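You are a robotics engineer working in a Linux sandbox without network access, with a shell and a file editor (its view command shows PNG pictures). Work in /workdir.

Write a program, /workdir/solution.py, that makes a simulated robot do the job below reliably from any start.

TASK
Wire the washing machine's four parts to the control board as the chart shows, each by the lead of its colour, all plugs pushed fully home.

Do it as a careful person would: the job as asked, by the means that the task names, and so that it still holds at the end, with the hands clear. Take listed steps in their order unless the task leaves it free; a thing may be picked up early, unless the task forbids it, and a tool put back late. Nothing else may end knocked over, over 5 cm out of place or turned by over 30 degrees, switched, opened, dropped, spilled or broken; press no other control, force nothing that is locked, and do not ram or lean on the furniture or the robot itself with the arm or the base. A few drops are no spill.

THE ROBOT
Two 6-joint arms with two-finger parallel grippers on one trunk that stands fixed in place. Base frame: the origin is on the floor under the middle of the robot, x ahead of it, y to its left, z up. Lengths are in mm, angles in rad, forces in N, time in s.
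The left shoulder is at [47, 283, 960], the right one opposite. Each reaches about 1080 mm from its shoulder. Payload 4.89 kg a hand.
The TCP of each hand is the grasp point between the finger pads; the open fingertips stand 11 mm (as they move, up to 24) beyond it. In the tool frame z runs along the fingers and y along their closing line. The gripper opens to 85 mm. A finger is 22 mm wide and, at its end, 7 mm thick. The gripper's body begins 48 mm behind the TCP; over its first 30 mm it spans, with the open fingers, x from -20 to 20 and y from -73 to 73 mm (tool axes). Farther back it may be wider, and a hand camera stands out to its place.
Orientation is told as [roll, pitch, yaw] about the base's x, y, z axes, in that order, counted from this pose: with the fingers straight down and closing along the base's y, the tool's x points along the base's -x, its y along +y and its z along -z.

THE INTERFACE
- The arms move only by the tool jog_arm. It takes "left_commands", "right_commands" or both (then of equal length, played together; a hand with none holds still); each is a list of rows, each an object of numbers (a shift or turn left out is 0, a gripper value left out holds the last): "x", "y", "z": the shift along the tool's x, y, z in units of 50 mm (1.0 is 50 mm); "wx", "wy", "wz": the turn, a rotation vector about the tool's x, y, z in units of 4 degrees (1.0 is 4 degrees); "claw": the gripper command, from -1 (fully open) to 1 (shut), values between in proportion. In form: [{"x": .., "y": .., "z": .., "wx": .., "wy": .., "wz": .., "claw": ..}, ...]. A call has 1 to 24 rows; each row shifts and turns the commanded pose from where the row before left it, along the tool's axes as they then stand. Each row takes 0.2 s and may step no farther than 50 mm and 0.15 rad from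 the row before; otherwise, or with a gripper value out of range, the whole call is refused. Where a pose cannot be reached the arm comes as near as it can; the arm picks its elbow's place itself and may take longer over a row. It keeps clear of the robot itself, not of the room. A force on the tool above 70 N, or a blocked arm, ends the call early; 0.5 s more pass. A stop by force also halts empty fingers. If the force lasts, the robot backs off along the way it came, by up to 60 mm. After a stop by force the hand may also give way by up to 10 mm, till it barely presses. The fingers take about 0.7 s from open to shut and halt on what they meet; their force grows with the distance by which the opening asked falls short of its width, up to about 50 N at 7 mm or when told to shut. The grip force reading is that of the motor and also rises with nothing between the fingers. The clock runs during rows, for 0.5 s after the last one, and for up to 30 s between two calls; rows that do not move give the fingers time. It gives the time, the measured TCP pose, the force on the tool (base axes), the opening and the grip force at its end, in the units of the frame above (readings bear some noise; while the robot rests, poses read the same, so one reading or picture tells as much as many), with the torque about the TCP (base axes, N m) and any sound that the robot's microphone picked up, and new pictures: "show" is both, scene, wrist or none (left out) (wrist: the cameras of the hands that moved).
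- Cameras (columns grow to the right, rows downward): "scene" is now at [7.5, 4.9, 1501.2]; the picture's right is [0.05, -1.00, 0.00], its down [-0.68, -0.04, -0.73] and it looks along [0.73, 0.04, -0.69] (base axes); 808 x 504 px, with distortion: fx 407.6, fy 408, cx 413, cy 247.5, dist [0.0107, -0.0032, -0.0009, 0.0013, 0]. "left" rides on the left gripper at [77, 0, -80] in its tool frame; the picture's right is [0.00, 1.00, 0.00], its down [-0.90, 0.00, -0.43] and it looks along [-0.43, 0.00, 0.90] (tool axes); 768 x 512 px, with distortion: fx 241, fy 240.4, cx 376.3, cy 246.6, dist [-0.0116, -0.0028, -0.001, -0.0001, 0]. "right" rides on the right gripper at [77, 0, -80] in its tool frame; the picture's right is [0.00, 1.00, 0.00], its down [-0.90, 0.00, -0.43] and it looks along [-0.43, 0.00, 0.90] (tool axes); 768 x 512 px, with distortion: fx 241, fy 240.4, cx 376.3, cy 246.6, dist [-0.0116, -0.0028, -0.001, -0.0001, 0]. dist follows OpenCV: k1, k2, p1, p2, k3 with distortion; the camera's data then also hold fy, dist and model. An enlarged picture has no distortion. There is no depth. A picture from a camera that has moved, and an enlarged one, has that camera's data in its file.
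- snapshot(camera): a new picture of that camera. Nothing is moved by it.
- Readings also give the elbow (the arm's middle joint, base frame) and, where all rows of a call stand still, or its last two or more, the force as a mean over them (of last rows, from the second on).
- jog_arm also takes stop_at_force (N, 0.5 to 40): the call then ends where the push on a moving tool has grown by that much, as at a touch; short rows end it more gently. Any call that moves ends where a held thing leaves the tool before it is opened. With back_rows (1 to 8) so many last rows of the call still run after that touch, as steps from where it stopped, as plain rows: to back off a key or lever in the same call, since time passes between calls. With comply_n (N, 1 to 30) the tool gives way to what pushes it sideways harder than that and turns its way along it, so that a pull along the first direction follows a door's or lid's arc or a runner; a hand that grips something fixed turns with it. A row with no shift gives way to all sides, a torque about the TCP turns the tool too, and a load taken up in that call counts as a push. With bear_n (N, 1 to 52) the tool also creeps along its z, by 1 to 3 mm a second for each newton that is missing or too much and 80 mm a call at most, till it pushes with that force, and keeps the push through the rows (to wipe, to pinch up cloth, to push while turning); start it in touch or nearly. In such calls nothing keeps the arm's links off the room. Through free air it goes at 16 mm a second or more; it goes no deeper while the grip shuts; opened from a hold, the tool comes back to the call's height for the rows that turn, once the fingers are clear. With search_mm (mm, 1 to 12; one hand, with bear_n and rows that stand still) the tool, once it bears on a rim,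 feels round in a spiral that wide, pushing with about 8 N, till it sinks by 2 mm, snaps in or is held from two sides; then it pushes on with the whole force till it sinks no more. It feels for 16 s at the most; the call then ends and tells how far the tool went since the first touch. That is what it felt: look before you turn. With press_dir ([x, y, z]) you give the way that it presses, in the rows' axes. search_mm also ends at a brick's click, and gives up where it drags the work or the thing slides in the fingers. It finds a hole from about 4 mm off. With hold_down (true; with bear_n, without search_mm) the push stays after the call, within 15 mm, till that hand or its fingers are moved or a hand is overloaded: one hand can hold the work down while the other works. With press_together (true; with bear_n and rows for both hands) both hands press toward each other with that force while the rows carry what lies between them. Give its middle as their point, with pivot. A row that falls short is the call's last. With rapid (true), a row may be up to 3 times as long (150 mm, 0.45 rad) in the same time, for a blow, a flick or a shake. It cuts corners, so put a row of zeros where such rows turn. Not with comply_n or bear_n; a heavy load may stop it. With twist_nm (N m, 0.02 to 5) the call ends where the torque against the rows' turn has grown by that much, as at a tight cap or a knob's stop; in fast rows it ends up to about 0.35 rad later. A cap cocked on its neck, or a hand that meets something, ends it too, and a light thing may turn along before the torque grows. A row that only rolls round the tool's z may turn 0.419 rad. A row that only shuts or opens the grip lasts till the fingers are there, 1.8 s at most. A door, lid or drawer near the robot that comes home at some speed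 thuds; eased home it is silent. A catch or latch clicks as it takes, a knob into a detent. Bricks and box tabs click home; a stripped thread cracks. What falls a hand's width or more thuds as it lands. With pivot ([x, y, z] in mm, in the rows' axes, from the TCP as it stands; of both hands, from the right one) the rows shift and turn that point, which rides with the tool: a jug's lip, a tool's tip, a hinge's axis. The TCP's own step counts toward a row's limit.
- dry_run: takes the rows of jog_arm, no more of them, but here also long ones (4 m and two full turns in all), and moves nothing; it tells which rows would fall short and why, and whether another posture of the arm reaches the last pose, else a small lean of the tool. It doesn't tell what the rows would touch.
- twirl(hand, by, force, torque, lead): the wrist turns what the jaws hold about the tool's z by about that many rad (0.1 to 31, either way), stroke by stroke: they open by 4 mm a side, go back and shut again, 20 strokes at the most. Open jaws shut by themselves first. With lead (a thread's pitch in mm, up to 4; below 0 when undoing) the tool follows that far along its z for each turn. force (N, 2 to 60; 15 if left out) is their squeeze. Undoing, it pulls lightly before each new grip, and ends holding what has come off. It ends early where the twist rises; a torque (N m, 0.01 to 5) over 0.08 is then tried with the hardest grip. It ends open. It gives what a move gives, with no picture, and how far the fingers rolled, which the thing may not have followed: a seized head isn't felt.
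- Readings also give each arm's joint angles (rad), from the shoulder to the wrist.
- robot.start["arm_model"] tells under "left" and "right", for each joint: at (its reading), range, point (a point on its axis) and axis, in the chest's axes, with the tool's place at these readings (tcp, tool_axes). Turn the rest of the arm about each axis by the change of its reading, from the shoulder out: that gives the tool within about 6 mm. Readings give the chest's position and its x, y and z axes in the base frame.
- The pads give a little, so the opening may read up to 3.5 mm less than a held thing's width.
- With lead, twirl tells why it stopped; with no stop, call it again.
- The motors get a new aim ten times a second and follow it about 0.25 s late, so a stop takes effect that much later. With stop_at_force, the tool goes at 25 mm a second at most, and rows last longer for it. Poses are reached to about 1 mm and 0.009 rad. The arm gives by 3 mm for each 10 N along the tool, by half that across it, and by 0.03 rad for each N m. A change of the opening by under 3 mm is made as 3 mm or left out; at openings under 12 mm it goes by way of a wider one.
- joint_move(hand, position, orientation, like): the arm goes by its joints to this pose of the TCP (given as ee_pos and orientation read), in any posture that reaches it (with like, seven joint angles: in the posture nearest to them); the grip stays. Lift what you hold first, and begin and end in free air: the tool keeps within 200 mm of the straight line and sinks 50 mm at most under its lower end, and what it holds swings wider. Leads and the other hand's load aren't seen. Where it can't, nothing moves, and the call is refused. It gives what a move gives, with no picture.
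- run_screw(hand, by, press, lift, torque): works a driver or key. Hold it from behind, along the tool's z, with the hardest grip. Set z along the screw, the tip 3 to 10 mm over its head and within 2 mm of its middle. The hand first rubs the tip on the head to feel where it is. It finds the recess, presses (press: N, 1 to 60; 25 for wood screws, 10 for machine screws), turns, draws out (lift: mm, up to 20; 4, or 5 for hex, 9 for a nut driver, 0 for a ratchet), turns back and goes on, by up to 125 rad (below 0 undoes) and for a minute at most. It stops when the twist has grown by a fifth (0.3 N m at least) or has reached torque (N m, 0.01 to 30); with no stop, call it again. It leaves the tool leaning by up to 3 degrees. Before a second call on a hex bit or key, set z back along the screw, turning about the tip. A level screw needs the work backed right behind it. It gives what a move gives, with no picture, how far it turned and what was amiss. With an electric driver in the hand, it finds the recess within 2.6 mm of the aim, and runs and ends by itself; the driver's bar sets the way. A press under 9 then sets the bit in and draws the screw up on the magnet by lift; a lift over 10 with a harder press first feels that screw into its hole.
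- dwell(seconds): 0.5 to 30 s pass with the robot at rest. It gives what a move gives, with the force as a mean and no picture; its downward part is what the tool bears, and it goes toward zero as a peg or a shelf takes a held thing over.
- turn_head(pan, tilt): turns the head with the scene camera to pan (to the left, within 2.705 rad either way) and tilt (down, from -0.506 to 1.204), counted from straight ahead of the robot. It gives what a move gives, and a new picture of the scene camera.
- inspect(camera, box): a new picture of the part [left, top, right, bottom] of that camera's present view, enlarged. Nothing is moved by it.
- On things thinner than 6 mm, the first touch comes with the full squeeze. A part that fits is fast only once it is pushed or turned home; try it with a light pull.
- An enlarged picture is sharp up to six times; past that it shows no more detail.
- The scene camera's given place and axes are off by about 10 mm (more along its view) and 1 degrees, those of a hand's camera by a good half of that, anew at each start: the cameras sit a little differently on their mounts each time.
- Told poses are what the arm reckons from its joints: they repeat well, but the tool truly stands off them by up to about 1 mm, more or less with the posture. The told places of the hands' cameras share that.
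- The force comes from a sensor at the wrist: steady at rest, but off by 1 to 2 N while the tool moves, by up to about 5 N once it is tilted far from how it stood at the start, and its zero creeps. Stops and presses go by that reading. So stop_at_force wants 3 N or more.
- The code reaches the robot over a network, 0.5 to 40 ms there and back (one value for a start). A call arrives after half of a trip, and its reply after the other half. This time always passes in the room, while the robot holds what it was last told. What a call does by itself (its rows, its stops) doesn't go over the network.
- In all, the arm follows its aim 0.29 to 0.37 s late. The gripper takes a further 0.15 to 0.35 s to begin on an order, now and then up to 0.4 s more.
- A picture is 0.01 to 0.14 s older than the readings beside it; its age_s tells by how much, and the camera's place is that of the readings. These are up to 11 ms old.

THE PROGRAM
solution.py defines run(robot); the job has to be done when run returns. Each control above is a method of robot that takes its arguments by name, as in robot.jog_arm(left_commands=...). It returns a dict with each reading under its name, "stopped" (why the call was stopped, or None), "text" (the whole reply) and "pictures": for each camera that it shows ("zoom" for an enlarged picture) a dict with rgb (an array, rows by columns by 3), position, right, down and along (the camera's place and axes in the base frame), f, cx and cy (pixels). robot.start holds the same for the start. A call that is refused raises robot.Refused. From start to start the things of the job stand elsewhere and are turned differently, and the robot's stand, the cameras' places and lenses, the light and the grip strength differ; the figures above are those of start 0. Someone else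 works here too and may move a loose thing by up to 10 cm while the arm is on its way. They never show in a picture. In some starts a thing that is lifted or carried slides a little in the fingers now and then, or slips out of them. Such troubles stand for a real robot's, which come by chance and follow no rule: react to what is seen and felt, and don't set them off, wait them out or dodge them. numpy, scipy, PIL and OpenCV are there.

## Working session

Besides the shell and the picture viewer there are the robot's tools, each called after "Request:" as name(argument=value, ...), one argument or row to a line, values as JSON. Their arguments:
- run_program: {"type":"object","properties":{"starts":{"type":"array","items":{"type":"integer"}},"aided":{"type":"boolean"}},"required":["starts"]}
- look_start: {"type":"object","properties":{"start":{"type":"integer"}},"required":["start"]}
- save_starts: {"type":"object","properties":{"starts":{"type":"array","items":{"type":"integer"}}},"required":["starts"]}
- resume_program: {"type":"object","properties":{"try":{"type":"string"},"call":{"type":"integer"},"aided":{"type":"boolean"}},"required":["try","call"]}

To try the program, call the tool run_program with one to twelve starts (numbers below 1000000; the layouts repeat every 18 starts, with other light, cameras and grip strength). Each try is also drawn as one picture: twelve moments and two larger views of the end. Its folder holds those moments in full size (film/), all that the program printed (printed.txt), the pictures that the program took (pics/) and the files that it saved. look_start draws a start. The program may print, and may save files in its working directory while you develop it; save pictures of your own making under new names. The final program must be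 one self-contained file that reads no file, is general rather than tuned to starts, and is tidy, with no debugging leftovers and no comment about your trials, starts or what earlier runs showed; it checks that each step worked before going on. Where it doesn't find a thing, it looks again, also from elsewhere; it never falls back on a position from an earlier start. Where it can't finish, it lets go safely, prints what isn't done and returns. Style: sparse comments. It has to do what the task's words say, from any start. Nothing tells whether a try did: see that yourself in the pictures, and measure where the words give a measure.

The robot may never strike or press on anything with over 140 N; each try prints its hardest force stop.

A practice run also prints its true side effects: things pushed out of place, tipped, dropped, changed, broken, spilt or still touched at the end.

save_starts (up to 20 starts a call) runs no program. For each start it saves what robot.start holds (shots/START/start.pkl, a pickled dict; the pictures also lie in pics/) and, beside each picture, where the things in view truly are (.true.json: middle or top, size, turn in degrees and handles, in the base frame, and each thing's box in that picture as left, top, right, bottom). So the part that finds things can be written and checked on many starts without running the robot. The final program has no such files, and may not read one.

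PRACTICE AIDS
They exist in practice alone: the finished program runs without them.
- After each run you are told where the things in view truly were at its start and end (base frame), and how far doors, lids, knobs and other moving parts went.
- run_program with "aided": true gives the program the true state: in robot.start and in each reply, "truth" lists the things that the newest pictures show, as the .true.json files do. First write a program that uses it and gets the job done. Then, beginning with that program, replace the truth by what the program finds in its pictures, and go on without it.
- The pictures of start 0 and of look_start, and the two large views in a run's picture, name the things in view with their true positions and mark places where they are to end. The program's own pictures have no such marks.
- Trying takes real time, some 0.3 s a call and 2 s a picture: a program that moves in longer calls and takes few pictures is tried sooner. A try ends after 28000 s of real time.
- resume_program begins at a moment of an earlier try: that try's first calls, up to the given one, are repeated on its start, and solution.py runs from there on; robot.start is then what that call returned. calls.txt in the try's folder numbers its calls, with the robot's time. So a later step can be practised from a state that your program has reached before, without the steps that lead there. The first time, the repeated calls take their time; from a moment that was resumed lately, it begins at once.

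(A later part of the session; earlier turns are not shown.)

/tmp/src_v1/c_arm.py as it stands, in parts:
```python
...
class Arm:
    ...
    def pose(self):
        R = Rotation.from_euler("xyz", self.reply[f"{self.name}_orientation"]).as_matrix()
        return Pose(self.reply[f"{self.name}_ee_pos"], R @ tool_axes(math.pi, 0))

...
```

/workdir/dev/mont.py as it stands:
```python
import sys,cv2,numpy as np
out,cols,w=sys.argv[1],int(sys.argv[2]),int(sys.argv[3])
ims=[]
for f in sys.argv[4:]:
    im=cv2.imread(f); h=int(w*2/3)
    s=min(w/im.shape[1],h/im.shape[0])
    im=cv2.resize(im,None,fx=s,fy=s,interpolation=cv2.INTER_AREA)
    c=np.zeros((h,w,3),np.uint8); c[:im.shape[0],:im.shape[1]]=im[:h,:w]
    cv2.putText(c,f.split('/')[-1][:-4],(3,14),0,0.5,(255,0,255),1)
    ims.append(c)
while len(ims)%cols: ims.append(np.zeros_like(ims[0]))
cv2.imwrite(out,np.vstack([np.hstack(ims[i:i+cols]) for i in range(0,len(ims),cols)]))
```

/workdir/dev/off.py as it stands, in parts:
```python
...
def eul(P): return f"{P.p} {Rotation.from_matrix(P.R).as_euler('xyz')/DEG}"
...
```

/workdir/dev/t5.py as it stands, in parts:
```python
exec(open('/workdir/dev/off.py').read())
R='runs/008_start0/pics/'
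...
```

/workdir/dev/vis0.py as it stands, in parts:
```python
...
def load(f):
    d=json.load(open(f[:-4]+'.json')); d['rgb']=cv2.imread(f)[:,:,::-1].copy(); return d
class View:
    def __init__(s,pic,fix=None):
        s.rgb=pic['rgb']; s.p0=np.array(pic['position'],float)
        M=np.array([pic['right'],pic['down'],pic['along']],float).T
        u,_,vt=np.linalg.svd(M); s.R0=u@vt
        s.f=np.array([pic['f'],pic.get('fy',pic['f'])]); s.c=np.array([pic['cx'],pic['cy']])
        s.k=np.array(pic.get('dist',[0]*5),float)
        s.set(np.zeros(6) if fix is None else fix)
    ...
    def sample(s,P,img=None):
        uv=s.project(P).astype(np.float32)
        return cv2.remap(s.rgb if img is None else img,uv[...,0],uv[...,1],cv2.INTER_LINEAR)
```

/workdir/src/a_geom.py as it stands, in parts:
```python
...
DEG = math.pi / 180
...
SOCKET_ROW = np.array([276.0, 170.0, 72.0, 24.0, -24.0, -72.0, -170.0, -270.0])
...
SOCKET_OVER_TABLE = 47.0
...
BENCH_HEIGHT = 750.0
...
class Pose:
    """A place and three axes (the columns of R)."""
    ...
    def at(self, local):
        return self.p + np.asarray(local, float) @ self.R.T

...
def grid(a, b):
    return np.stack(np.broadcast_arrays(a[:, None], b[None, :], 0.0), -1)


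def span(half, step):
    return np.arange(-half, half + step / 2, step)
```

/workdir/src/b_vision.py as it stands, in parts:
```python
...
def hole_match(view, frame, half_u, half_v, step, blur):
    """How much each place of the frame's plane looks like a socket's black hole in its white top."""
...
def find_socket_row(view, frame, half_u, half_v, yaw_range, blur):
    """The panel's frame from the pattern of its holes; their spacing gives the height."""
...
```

View /workdir/runs/009_start1/film.png

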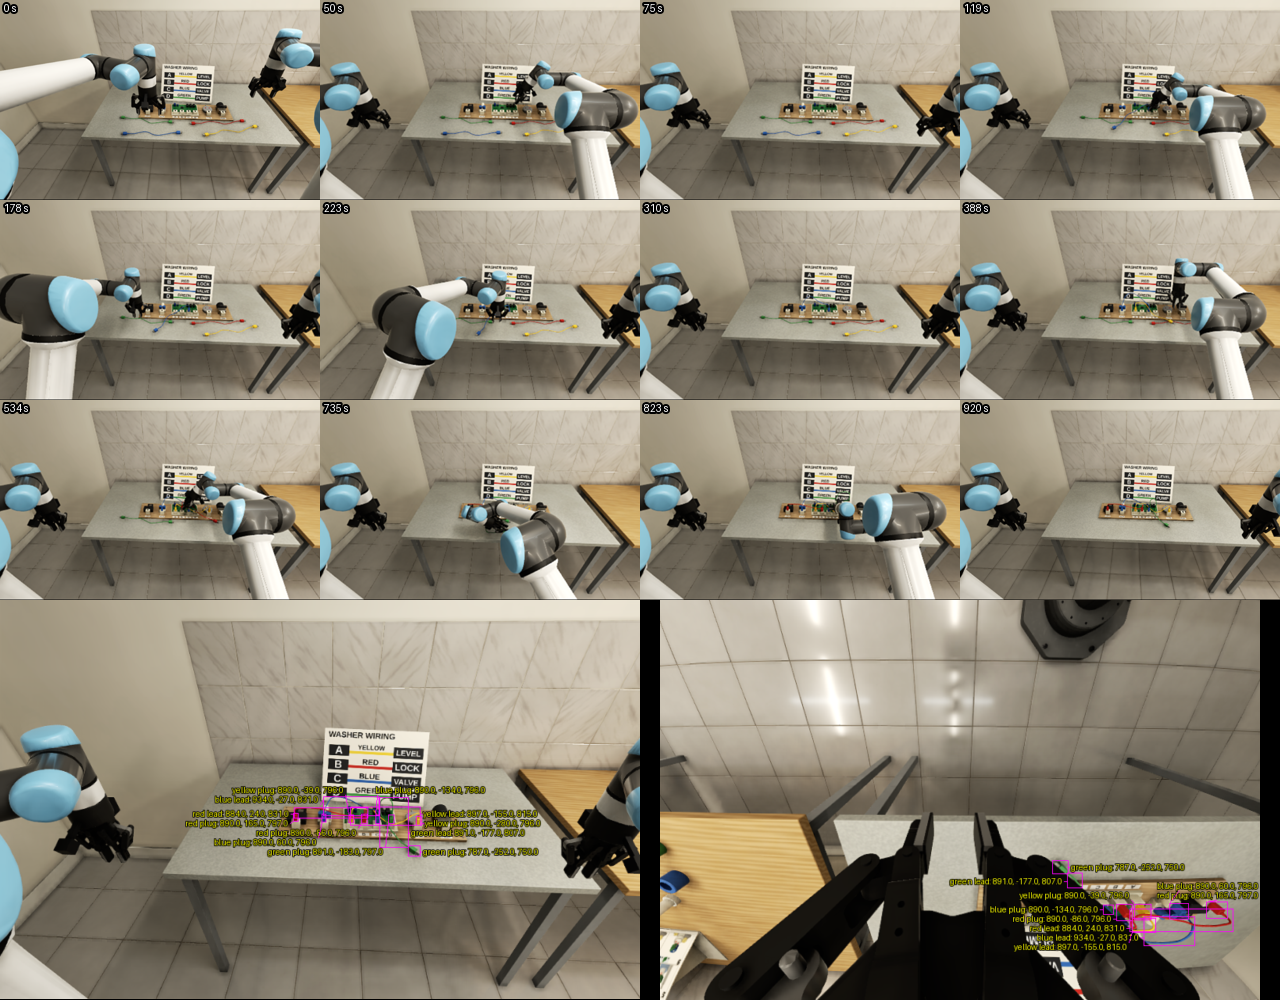

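```bash
cd /workdir && cat > dev/scenes.py <<'EOF'
# rectified overview pairs of a run
import sys,glob,json,cv2,numpy as np
sys.path.insert(0,'/workdir/dev')
from vis0 import *
run=sys.argv[1]; x0,y0=float(sys.argv[2]),float(sys.argv[3])
fs=[f for f in sorted(glob.glob(run+'/pics/*_zoom.png')) if json.load(open(f[:-4]+'.json'))['position'][2]>1400]
fs=fs[3:]
pairs=[(a,b) for a,b in zip(fs,fs[1:]) if int(b.split('/')[-1][:3])-int(a.split('/')[-1][:3])==1]
u=np.arange(190,-310,-1.6); v=np.arange(580,-580,-1.6)
P=np.stack(np.broadcast_arrays(x0+u[:,None],y0+v[None,:],747.),-1)
ims=[];last=None
for a,b in pairs:
    im=np.where(v[None,:,None]>0,View(load(b)).sample(P),View(load(a)).sample(P))[:,:,::-1].copy()
    if last is not None and (cv2.GaussianBlur(cv2.absdiff(im,last),(0,0),1.5).max(-1)>50).sum()<40: continue
    last=im.copy()
    cv2.putText(im,a.split('/')[-1][:3],(5,20),0,.6,(255,0,255),2); ims.append(im)
if len(sys.argv)>4: ims=ims[int(sys.argv[4]):]
ims=ims[:10]
while len(ims)%2: ims.append(0*ims[0])
cv2.imwrite('/workdir/v/a.png',np.vstack([np.hstack(ims[i:i+2]) for i in range(0,len(ims),2)]))
EOF
python3 dev/scenes.py runs/009_start1 890 -111; ls runs/009_start1 | head -20
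```

```text
calls.txt
film
film.png
pics
printed.txt
rec_043_loose.pkl
rec_051_held.pkl
rec_054_held.pkl
rec_062_gap.pkl
rec_071_loose.pkl
rec_079_held.pkl
rec_092_loose.pkl
rec_100_held.pkl
rec_113_loose.pkl
rec_121_held.pkl
rec_135_loose.pkl
rec_143_held.pkl
rec_146_held.pkl
rec_155_gap.pkl
rec_164_loose.pkl
```

View /workdir/v/a.png

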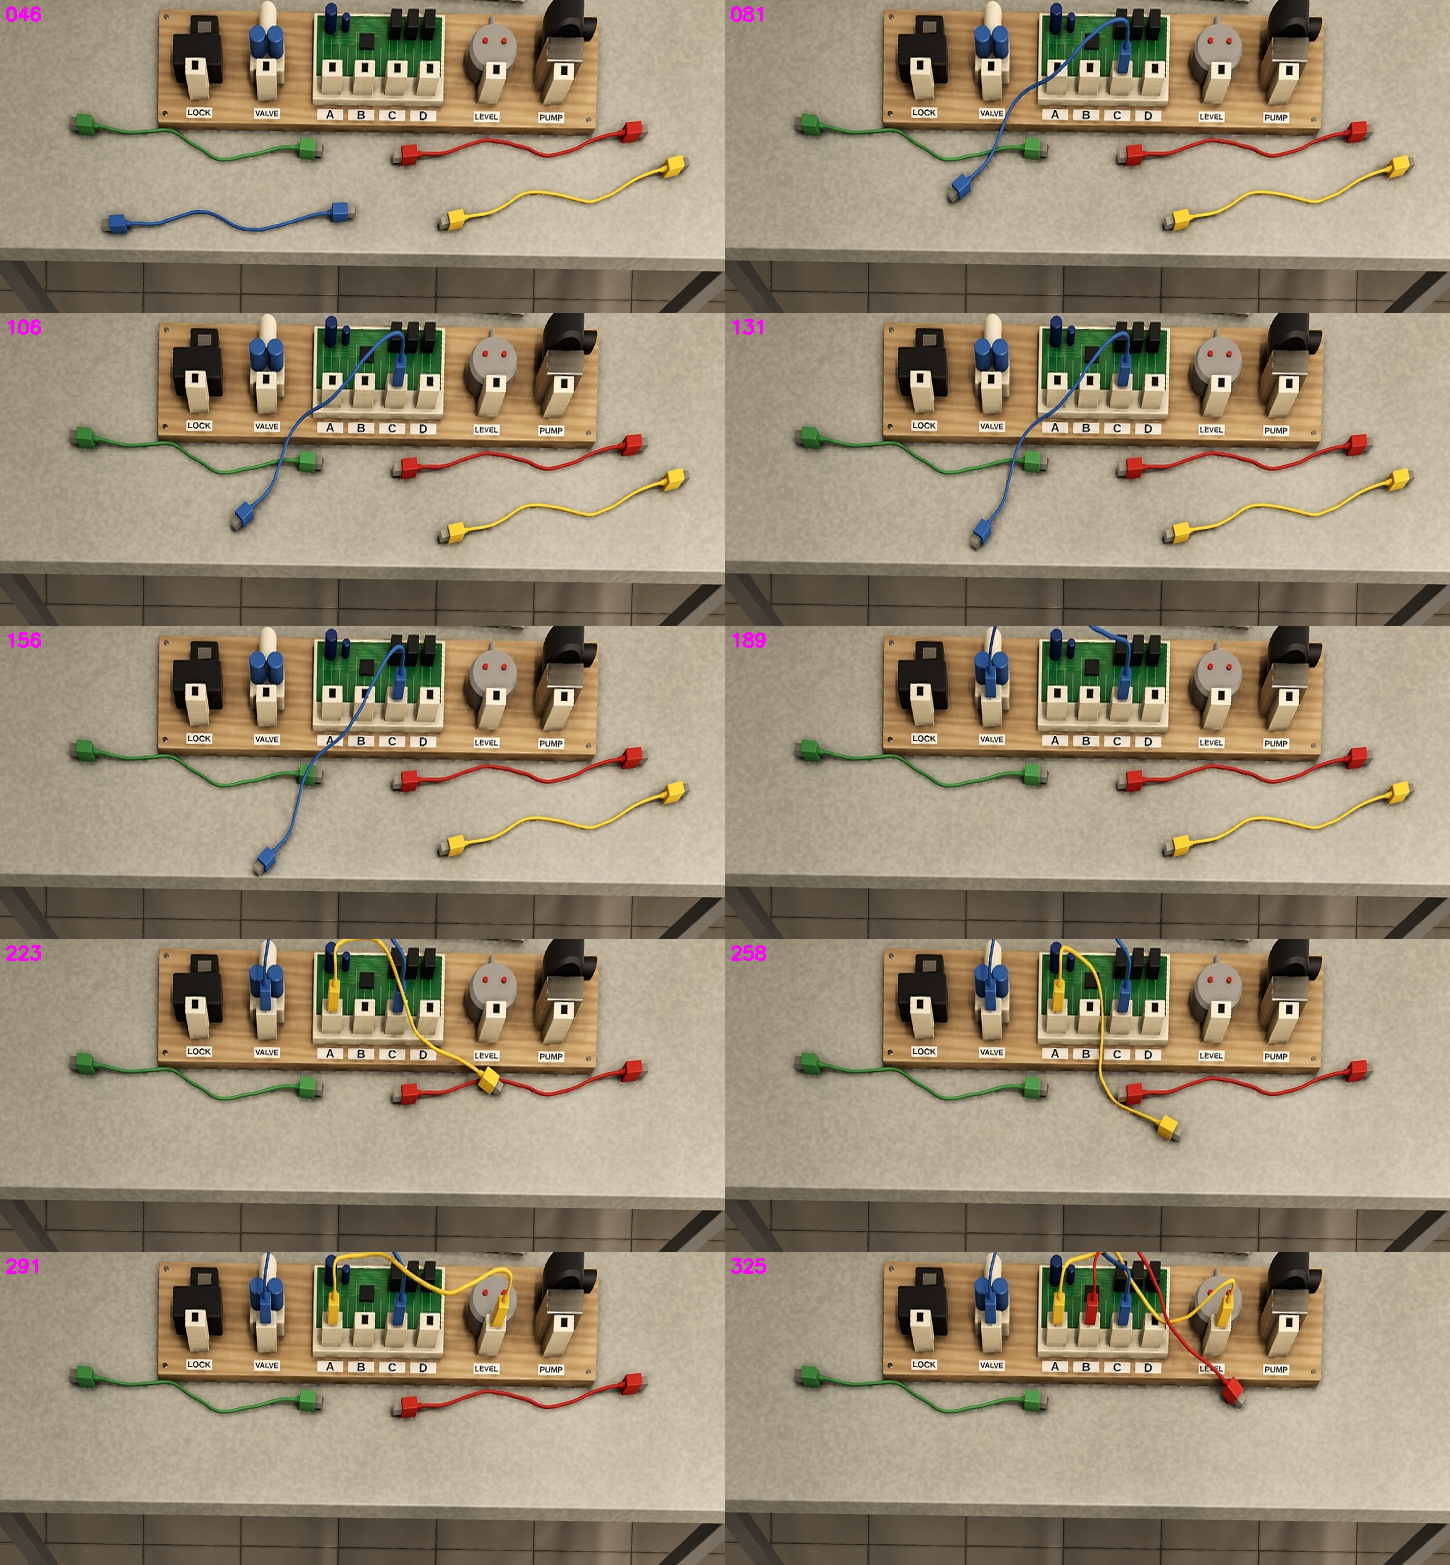

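```bash
cd /workdir && python3 dev/scenes.py runs/009_start2 840 -111; cp v/a.png v/b.png; ls runs/009_start2/film; ls runs/009_start2/pics | grep png | sed -n '60,90p' | tr '\n' ' '; python3 dev/mont.py v/a.png 3 600 runs/009_start2/film/0[3-9]*.png runs/009_start2/film/1*.png
```

```text
00_0s.png
01_30s.png
02_61s.png
03_83s.png
04_102s.png
05_132s.png
06_160s.png
07_203s.png
08_239s.png
09_305s.png
10_360s.png
11_432s.png
165_zoom.png 167_zoom.png 168_zoom.png 171_zoom.png 173_zoom.png 175_zoom.png 178_zoom.png 184_zoom.png 189_zoom.png 197_zoom.png 200_zoom.png 201_zoom.png 203_zoom.png 205_zoom.png 207_zoom.png 211_zoom.png 219_zoom.png 220_zoom.png 222_zoom.png 225_zoom.png 227_zoom.png 230_zoom.png 239_zoom.png 240_zoom.png 242_zoom.png 244_zoom.png 246_zoom.png 250_zoom.png 258_zoom.png 259_zoom.png 261_zoom.png 
```

View /workdir/v/b.png

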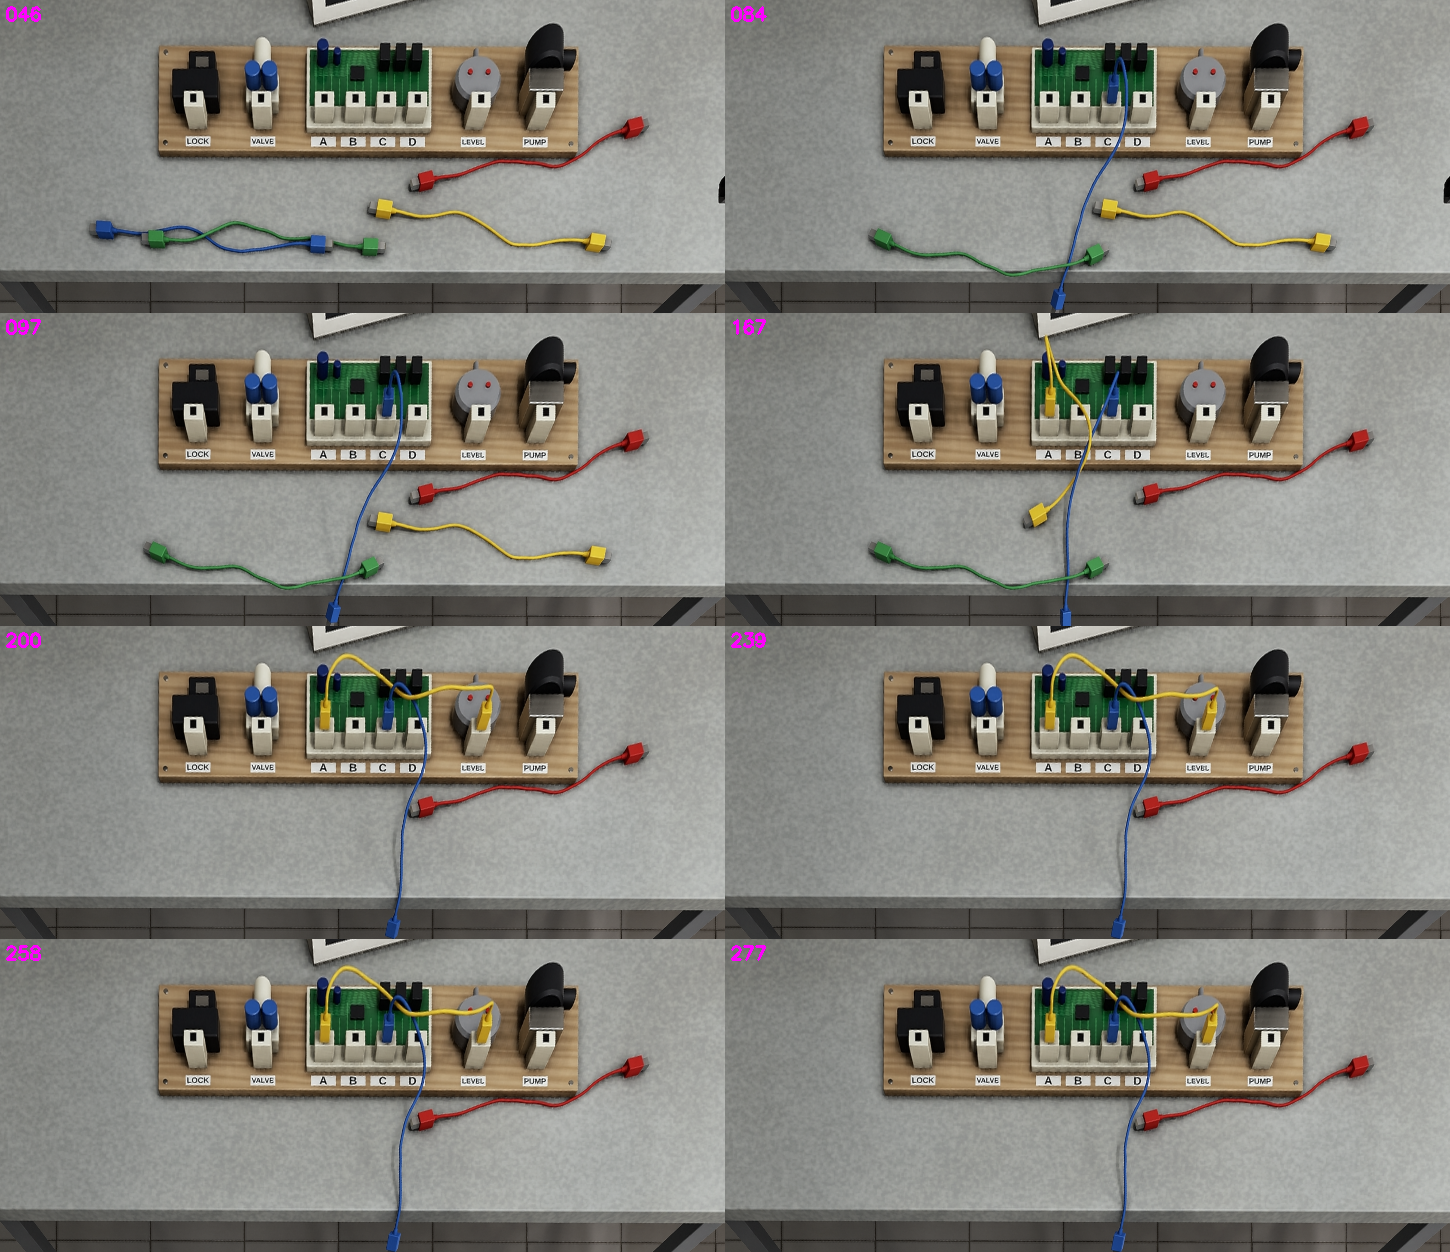

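View /workdir/v/a.png

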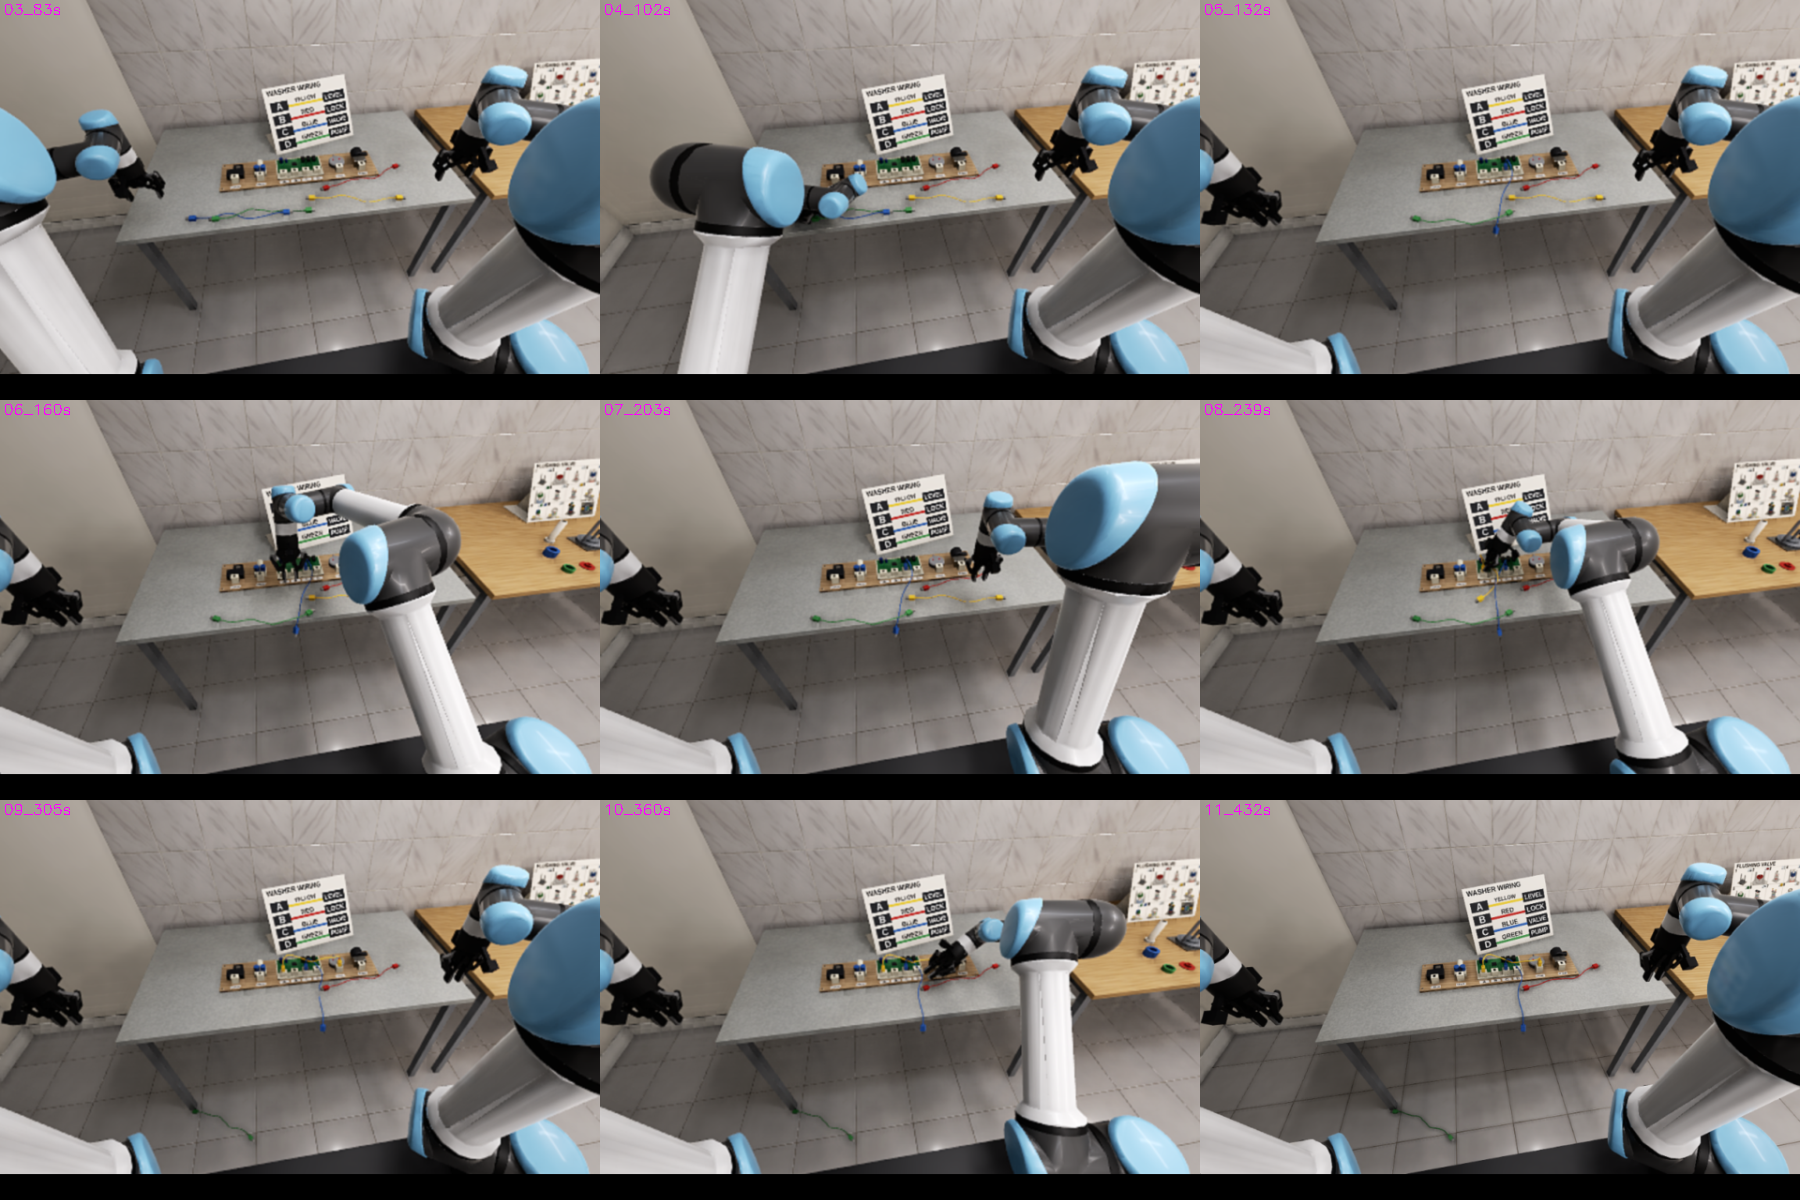

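```bash
cd /workdir && cat >> dev/off.py <<'EOF'
def rview(d):
    v=View.__new__(View); v.__dict__.update(d); v.told=Pose(*d['told']); v.pose=Pose(*d['pose'])
    v.rgb=cv2.imdecode(np.frombuffer(d['rgb'],np.uint8),1); return v
def rec(f):
    d=pickle.load(open(f,'rb'))
    if 'view' in d: d['view']=rview(d['view'])
    if 'views' in d: d['views']=[rview(v) for v in d['views']]
    return d
def sheet(ims,cols,out='/workdir/v/a.png'):
    ims=list(ims)
    while len(ims)%cols: ims.append(0*ims[0])
    cv2.imwrite(out,np.vstack([np.hstack(ims[i:i+cols]) for i in range(0,len(ims),cols)]))
def label(im,t):
    im=np.ascontiguousarray(im); cv2.putText(im,t,(3,14),0,.5,(255,0,255),1); return im
EOF
cat > dev/recs.py <<'EOF'
exec(open('/workdir/dev/off.py').read())
ims=[]
for f in sys.argv[1:]:
    d=rec(f)
    for v in d.get('views',[d.get('view')]): ims.append(label(cv2.resize(v.rgb[:,:,::-1],(540,360),interpolation=cv2.INTER_AREA),f[5:]))
sheet(ims,3)
EOF
R=runs/009_start1; python3 dev/recs.py $R/rec_270_held.pkl $R/rec_281_gap.pkl $R/rec_324_held.pkl $R/rec_335_gap.pkl $R/rec_389_held.pkl $R/rec_400_gap.pkl $R/rec_411_loose.pkl; python3 dev/mont.py v/b.png 3 600 runs/009_start3/pics/00[4-9]*.png runs/009_start3/pics/01*.png
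```

```text
(no output)
```

View /workdir/v/a.png

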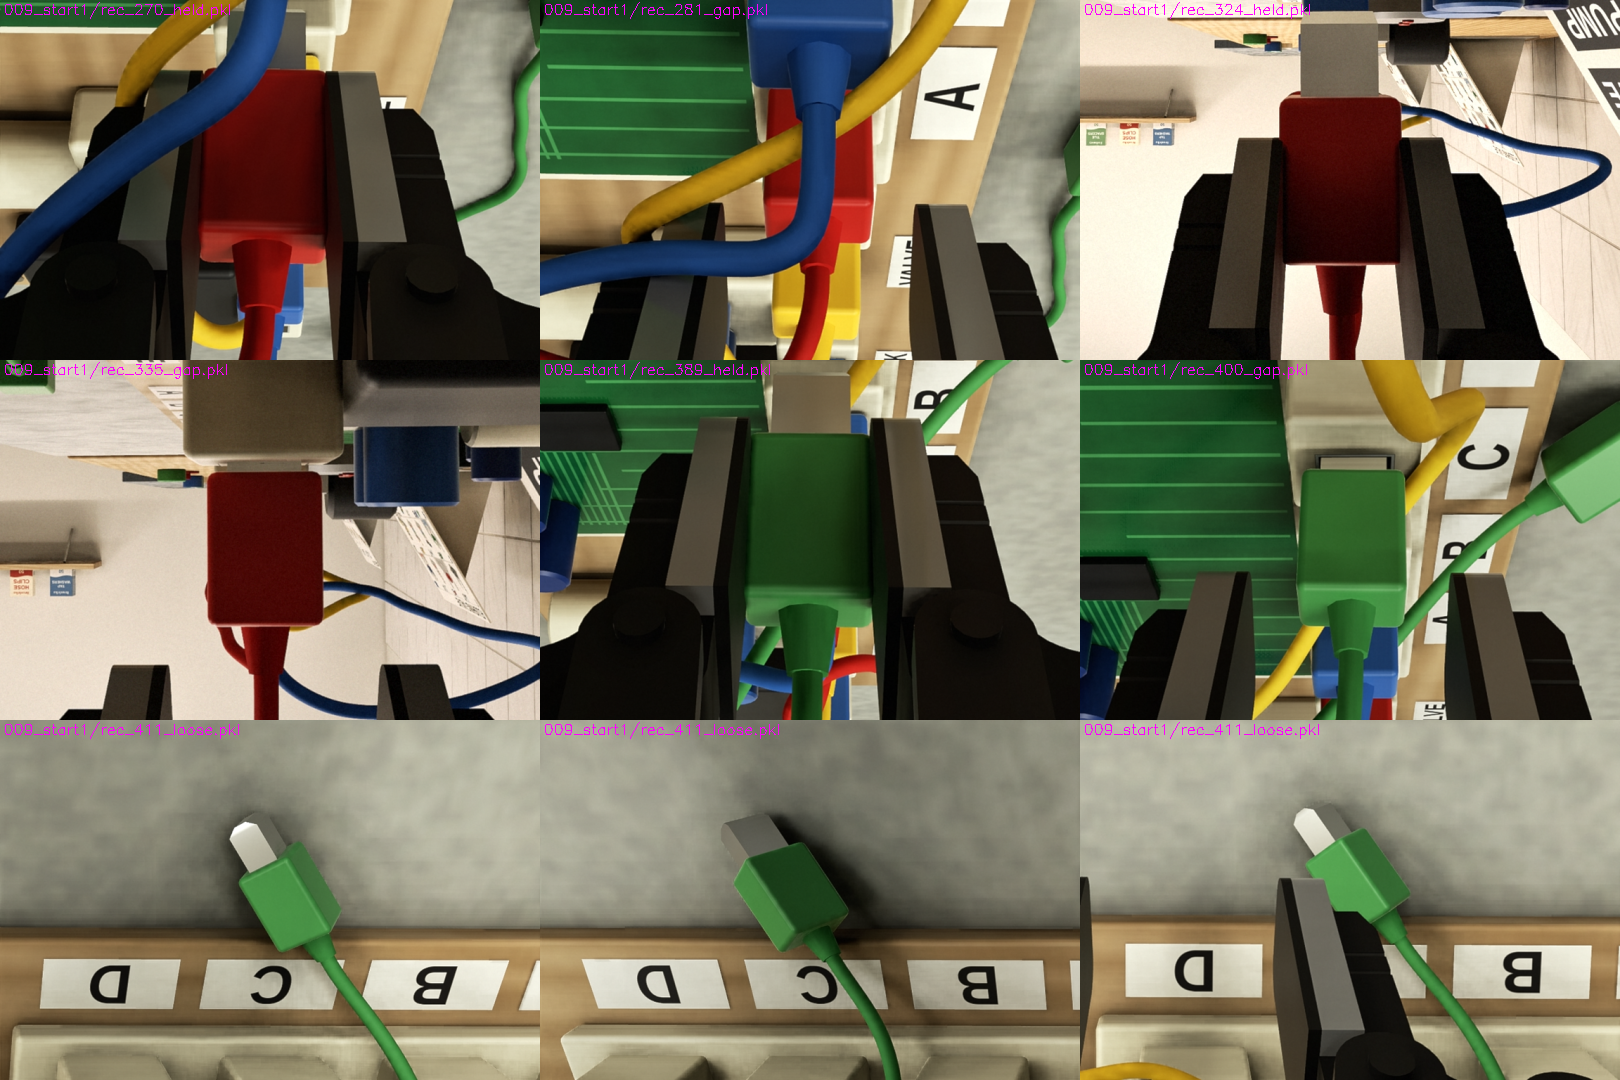

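View /workdir/v/b.png

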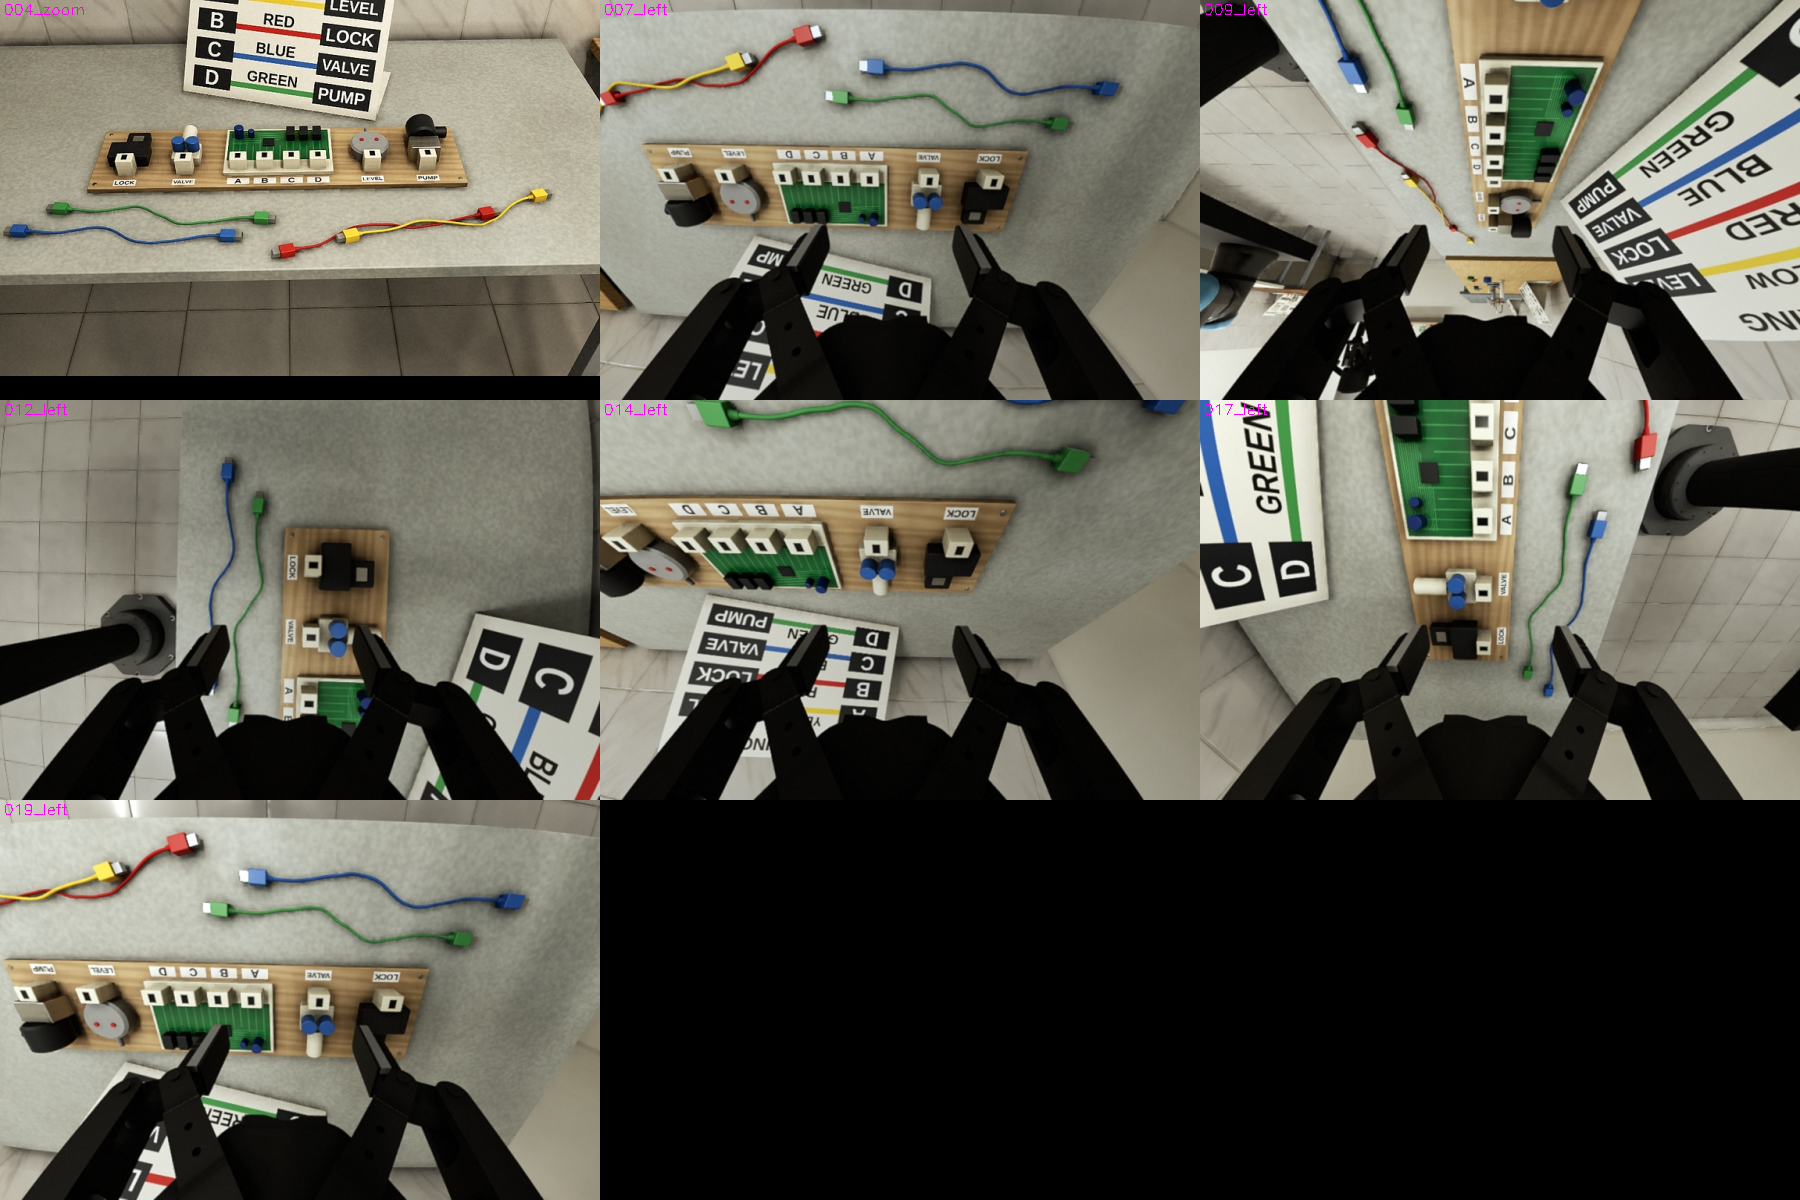

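```bash
cd /workdir && cat > dev/t6.py <<'EOF'
exec(open('/workdir/dev/off.py').read())
R='runs/009_start3/pics/'
bench = Pose([850, 0, BENCH_HEIGHT + SOCKET_OVER_TABLE], np.eye(3))
P=find_socket_row(View(load(R+'004_zoom.png')), bench, 250, 620, 18 * DEG, 1.2); print(eul(P))
for f in ('007','009','012','014','017','019'):
    v=View(load(R+f+'_left.png'))
    F=find_socket_row(v,P,90,380,5*DEG,.8); print(f,F and eul(F))
    if F:
        F2=find_socket_row(v,F,30,330,2*DEG,.8); print('   ',F2 and eul(F2)); F=F2 or F
        print([round(float(hole_match(v,Pose(F.at([0,k,0]),F.R),14,14,.25,.6).max()),2) for k in SOCKET_ROW])
import json
print([ (t['name'],t.get('centre') or t.get('top')) for t in json.load(open(glob.glob('shots/3/pics/*scene.true.json')[0]))][:14] if isinstance(json.load(open(glob.glob('shots/3/pics/*scene.true.json')[0])),list) else open(glob.glob('shots/3/pics/*scene.true.json')[0]).read()[:1500])
EOF
python3 dev/t6.py
```

```text
[888.51  42.36 830.62] [0.  0.  1.2]
007 None
009 None
012 None
014 None
017 None
019 None
{"time_s": 0.0, "things": [{"name": "red lead", "centre": [742.0, -142.0, 743.0], "corners": [[766.0, -297.0, 747.0], [766.0, -297.0, 747.0], [697.0, 7.0, 747.0], [697.0, 7.0, 747.0]], "top_z": 748.0, "box": [411, 252, 502, 270]}, {"name": "red plug", "centre": [692.0, 27.0, 747.0], "size": [18.0, 15.0, 45.0], "yaw": 13.0, "tilt": 90, "foot_top_z": [740.0, 755.0], "box": [396, 267, 411, 275]}, {"name": "red plug", "centre": [771.0, -317.0, 747.0], "size": [18.0, 15.0, 45.0], "yaw": -167.0, "tilt": 90, "foot_top_z": [740.0, 755.0], "box": [501, 247, 514, 256]}, {"name": "blue lead", "centre": [738.0, 295.0, 743.0], "corners": [[730.0, 140.0, 747.0], [747.0, 451.0, 747.0], [747.0, 451.0, 747.0], [730.0, 140.0, 747.0]], "top_z": 748.0, "box":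 [272, 258, 367, 267]}, {"name": "blue plug", "centre": [748.0, 471.0, 747.0], "size": [18.0, 15.0, 45.0], "yaw": -3.0, "tilt": 90, "foot_top_z": [740.0, 755.0], "box": [257, 257, 272, 264]}, {"name": "blue plug", "centre": [728.0, 119.0, 747.0], "size": [18.0, 15.0, 45.0], "yaw": 177.0, "tilt": 90, "foot_top_z": [740.0, 755.0], "box": [367, 260, 381, 266]}, {"name": "yellow lead", "centre": [758.0, -254.0, 745.0], "corners": [[808.0, -400.0, 747.0], [808.0, -400.0, 747.0], [729.0, -98.0, 747.0], [729.0, -98.0, 747.0]], "top_z": 748.0, "box": [442, 243, 529, 262]}, {"name": "yellow plug", "centre": [723.0, -78.0, 747.0], "size": [18.0, 15.0, 45.0], "yaw": 15.0, "tilt": 90, "foot_top_z": [740.0, 755.0], "box": [429, 259, 443, 267]}, {"name": 
```

```bash
cd /workdir && cat > dev/t6.py <<'EOF'
exec(open('/workdir/dev/off.py').read())
R='runs/009_start3/pics/'
bench = Pose([850, 0, BENCH_HEIGHT + SOCKET_OVER_TABLE], np.eye(3))
v=View(load(R+'004_zoom.png')); print(v.pose.p,v.focal,v.centre,v.size)
m=hole_match(v,bench,250,620,1.,1.2)
im=v.sample(bench.at(grid(span(250,1),span(620,1))))
from scipy.ndimage import maximum_filter
for i,j in zip(*np.nonzero((m==maximum_filter(m,15))&(m>.75))): print(i-250,j-620,m[i,j])
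cv2.imwrite('v/a.png',np.vstack([im[:,:,::-1],np.dstack([np.clip(m,0,1)**4*255]*3)]))
v=View(load(R+'007_left.png'))
F=find_socket_row(v,Pose([900,42,790],np.eye(3)),190,380,5*DEG,.8); print(F and eul(F))
for z in (760,770,780,790,800,810):
    m=hole_match(v,Pose([900,42,z],np.eye(3)),100,380,1.,.8); print(z,[(i+800,j-338,round(float(m[i,j]),2)) for i,j in zip(*np.nonzero((m==maximum_filter(m,15))&(m>.8)))])
EOF
python3 dev/t6.py | sed 's/np.int64//g'
```

```text
[   8.8   -0.5 1503. ] [830. 830.] [409.9 276.4] [808 507]
77 333 0.95956194
80 223 0.9660139
82 120 0.9669973
83 70 0.95706004
84 20 0.9751001
85 -30 0.96751255
87 -133 0.96968806
89 -238 0.97318923
131 -145 0.8175371
131 -116 0.8195599
[894.58  40.89 769.66] [ 0.   0.  -0.2]
760 [((898), (-241), 0.98), ((898), (-140), 0.99), ((898), (-40), 0.99), ((898), (10), 0.99), ((898), (59), 0.98), ((898), (109), 0.99), ((898), (212), 0.99), ((898), (324), 0.98)]
770 [((894), (-228), 0.98), ((894), (-130), 0.98), ((894), (-34), 0.98), ((894), (14), 0.99), ((894), (62), 0.98), ((894), (111), 0.99), ((894), (210), 0.99), ((894), (318), 0.99)]
780 [((890), (-215), 0.97), ((890), (-121), 0.98), ((890), (-27), 0.99), ((890), (19), 0.99), ((890), (65), 0.98), ((890), (112), 0.99), ((890), (208), 0.99), ((890), (312), 0.99)]
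790 [((885), (-202), 0.95), ((886), (-111), 0.96), ((886), (-21), 0.97), ((886), (24), 0.97), ((886), (68), 0.97), ((886), (113), 0.97), ((886), (206), 0.98), ((886), (306), 0.98)]
800 [((881), (-189), 0.92), ((882), (-101), 0.93), ((882), (-15), 0.94), ((882), (28), 0.94), ((882), (71), 0.95), ((882), (115), 0.95), ((882), (204), 0.96), ((882), (300), 0.96)]
810 [((877), (-176), 0.88), ((878), (-92), 0.88), ((878), (-8), 0.9), ((878), (33), 0.9), ((878), (74), 0.9), ((878), (116), 0.92), ((878), (202), 0.92), ((878), (294), 0.91)][ WARN:0@0.501] global loadsave.cpp:1063 imwrite_ Unsupported depth image for selected encoder is fallbacked to CV_8U.
```

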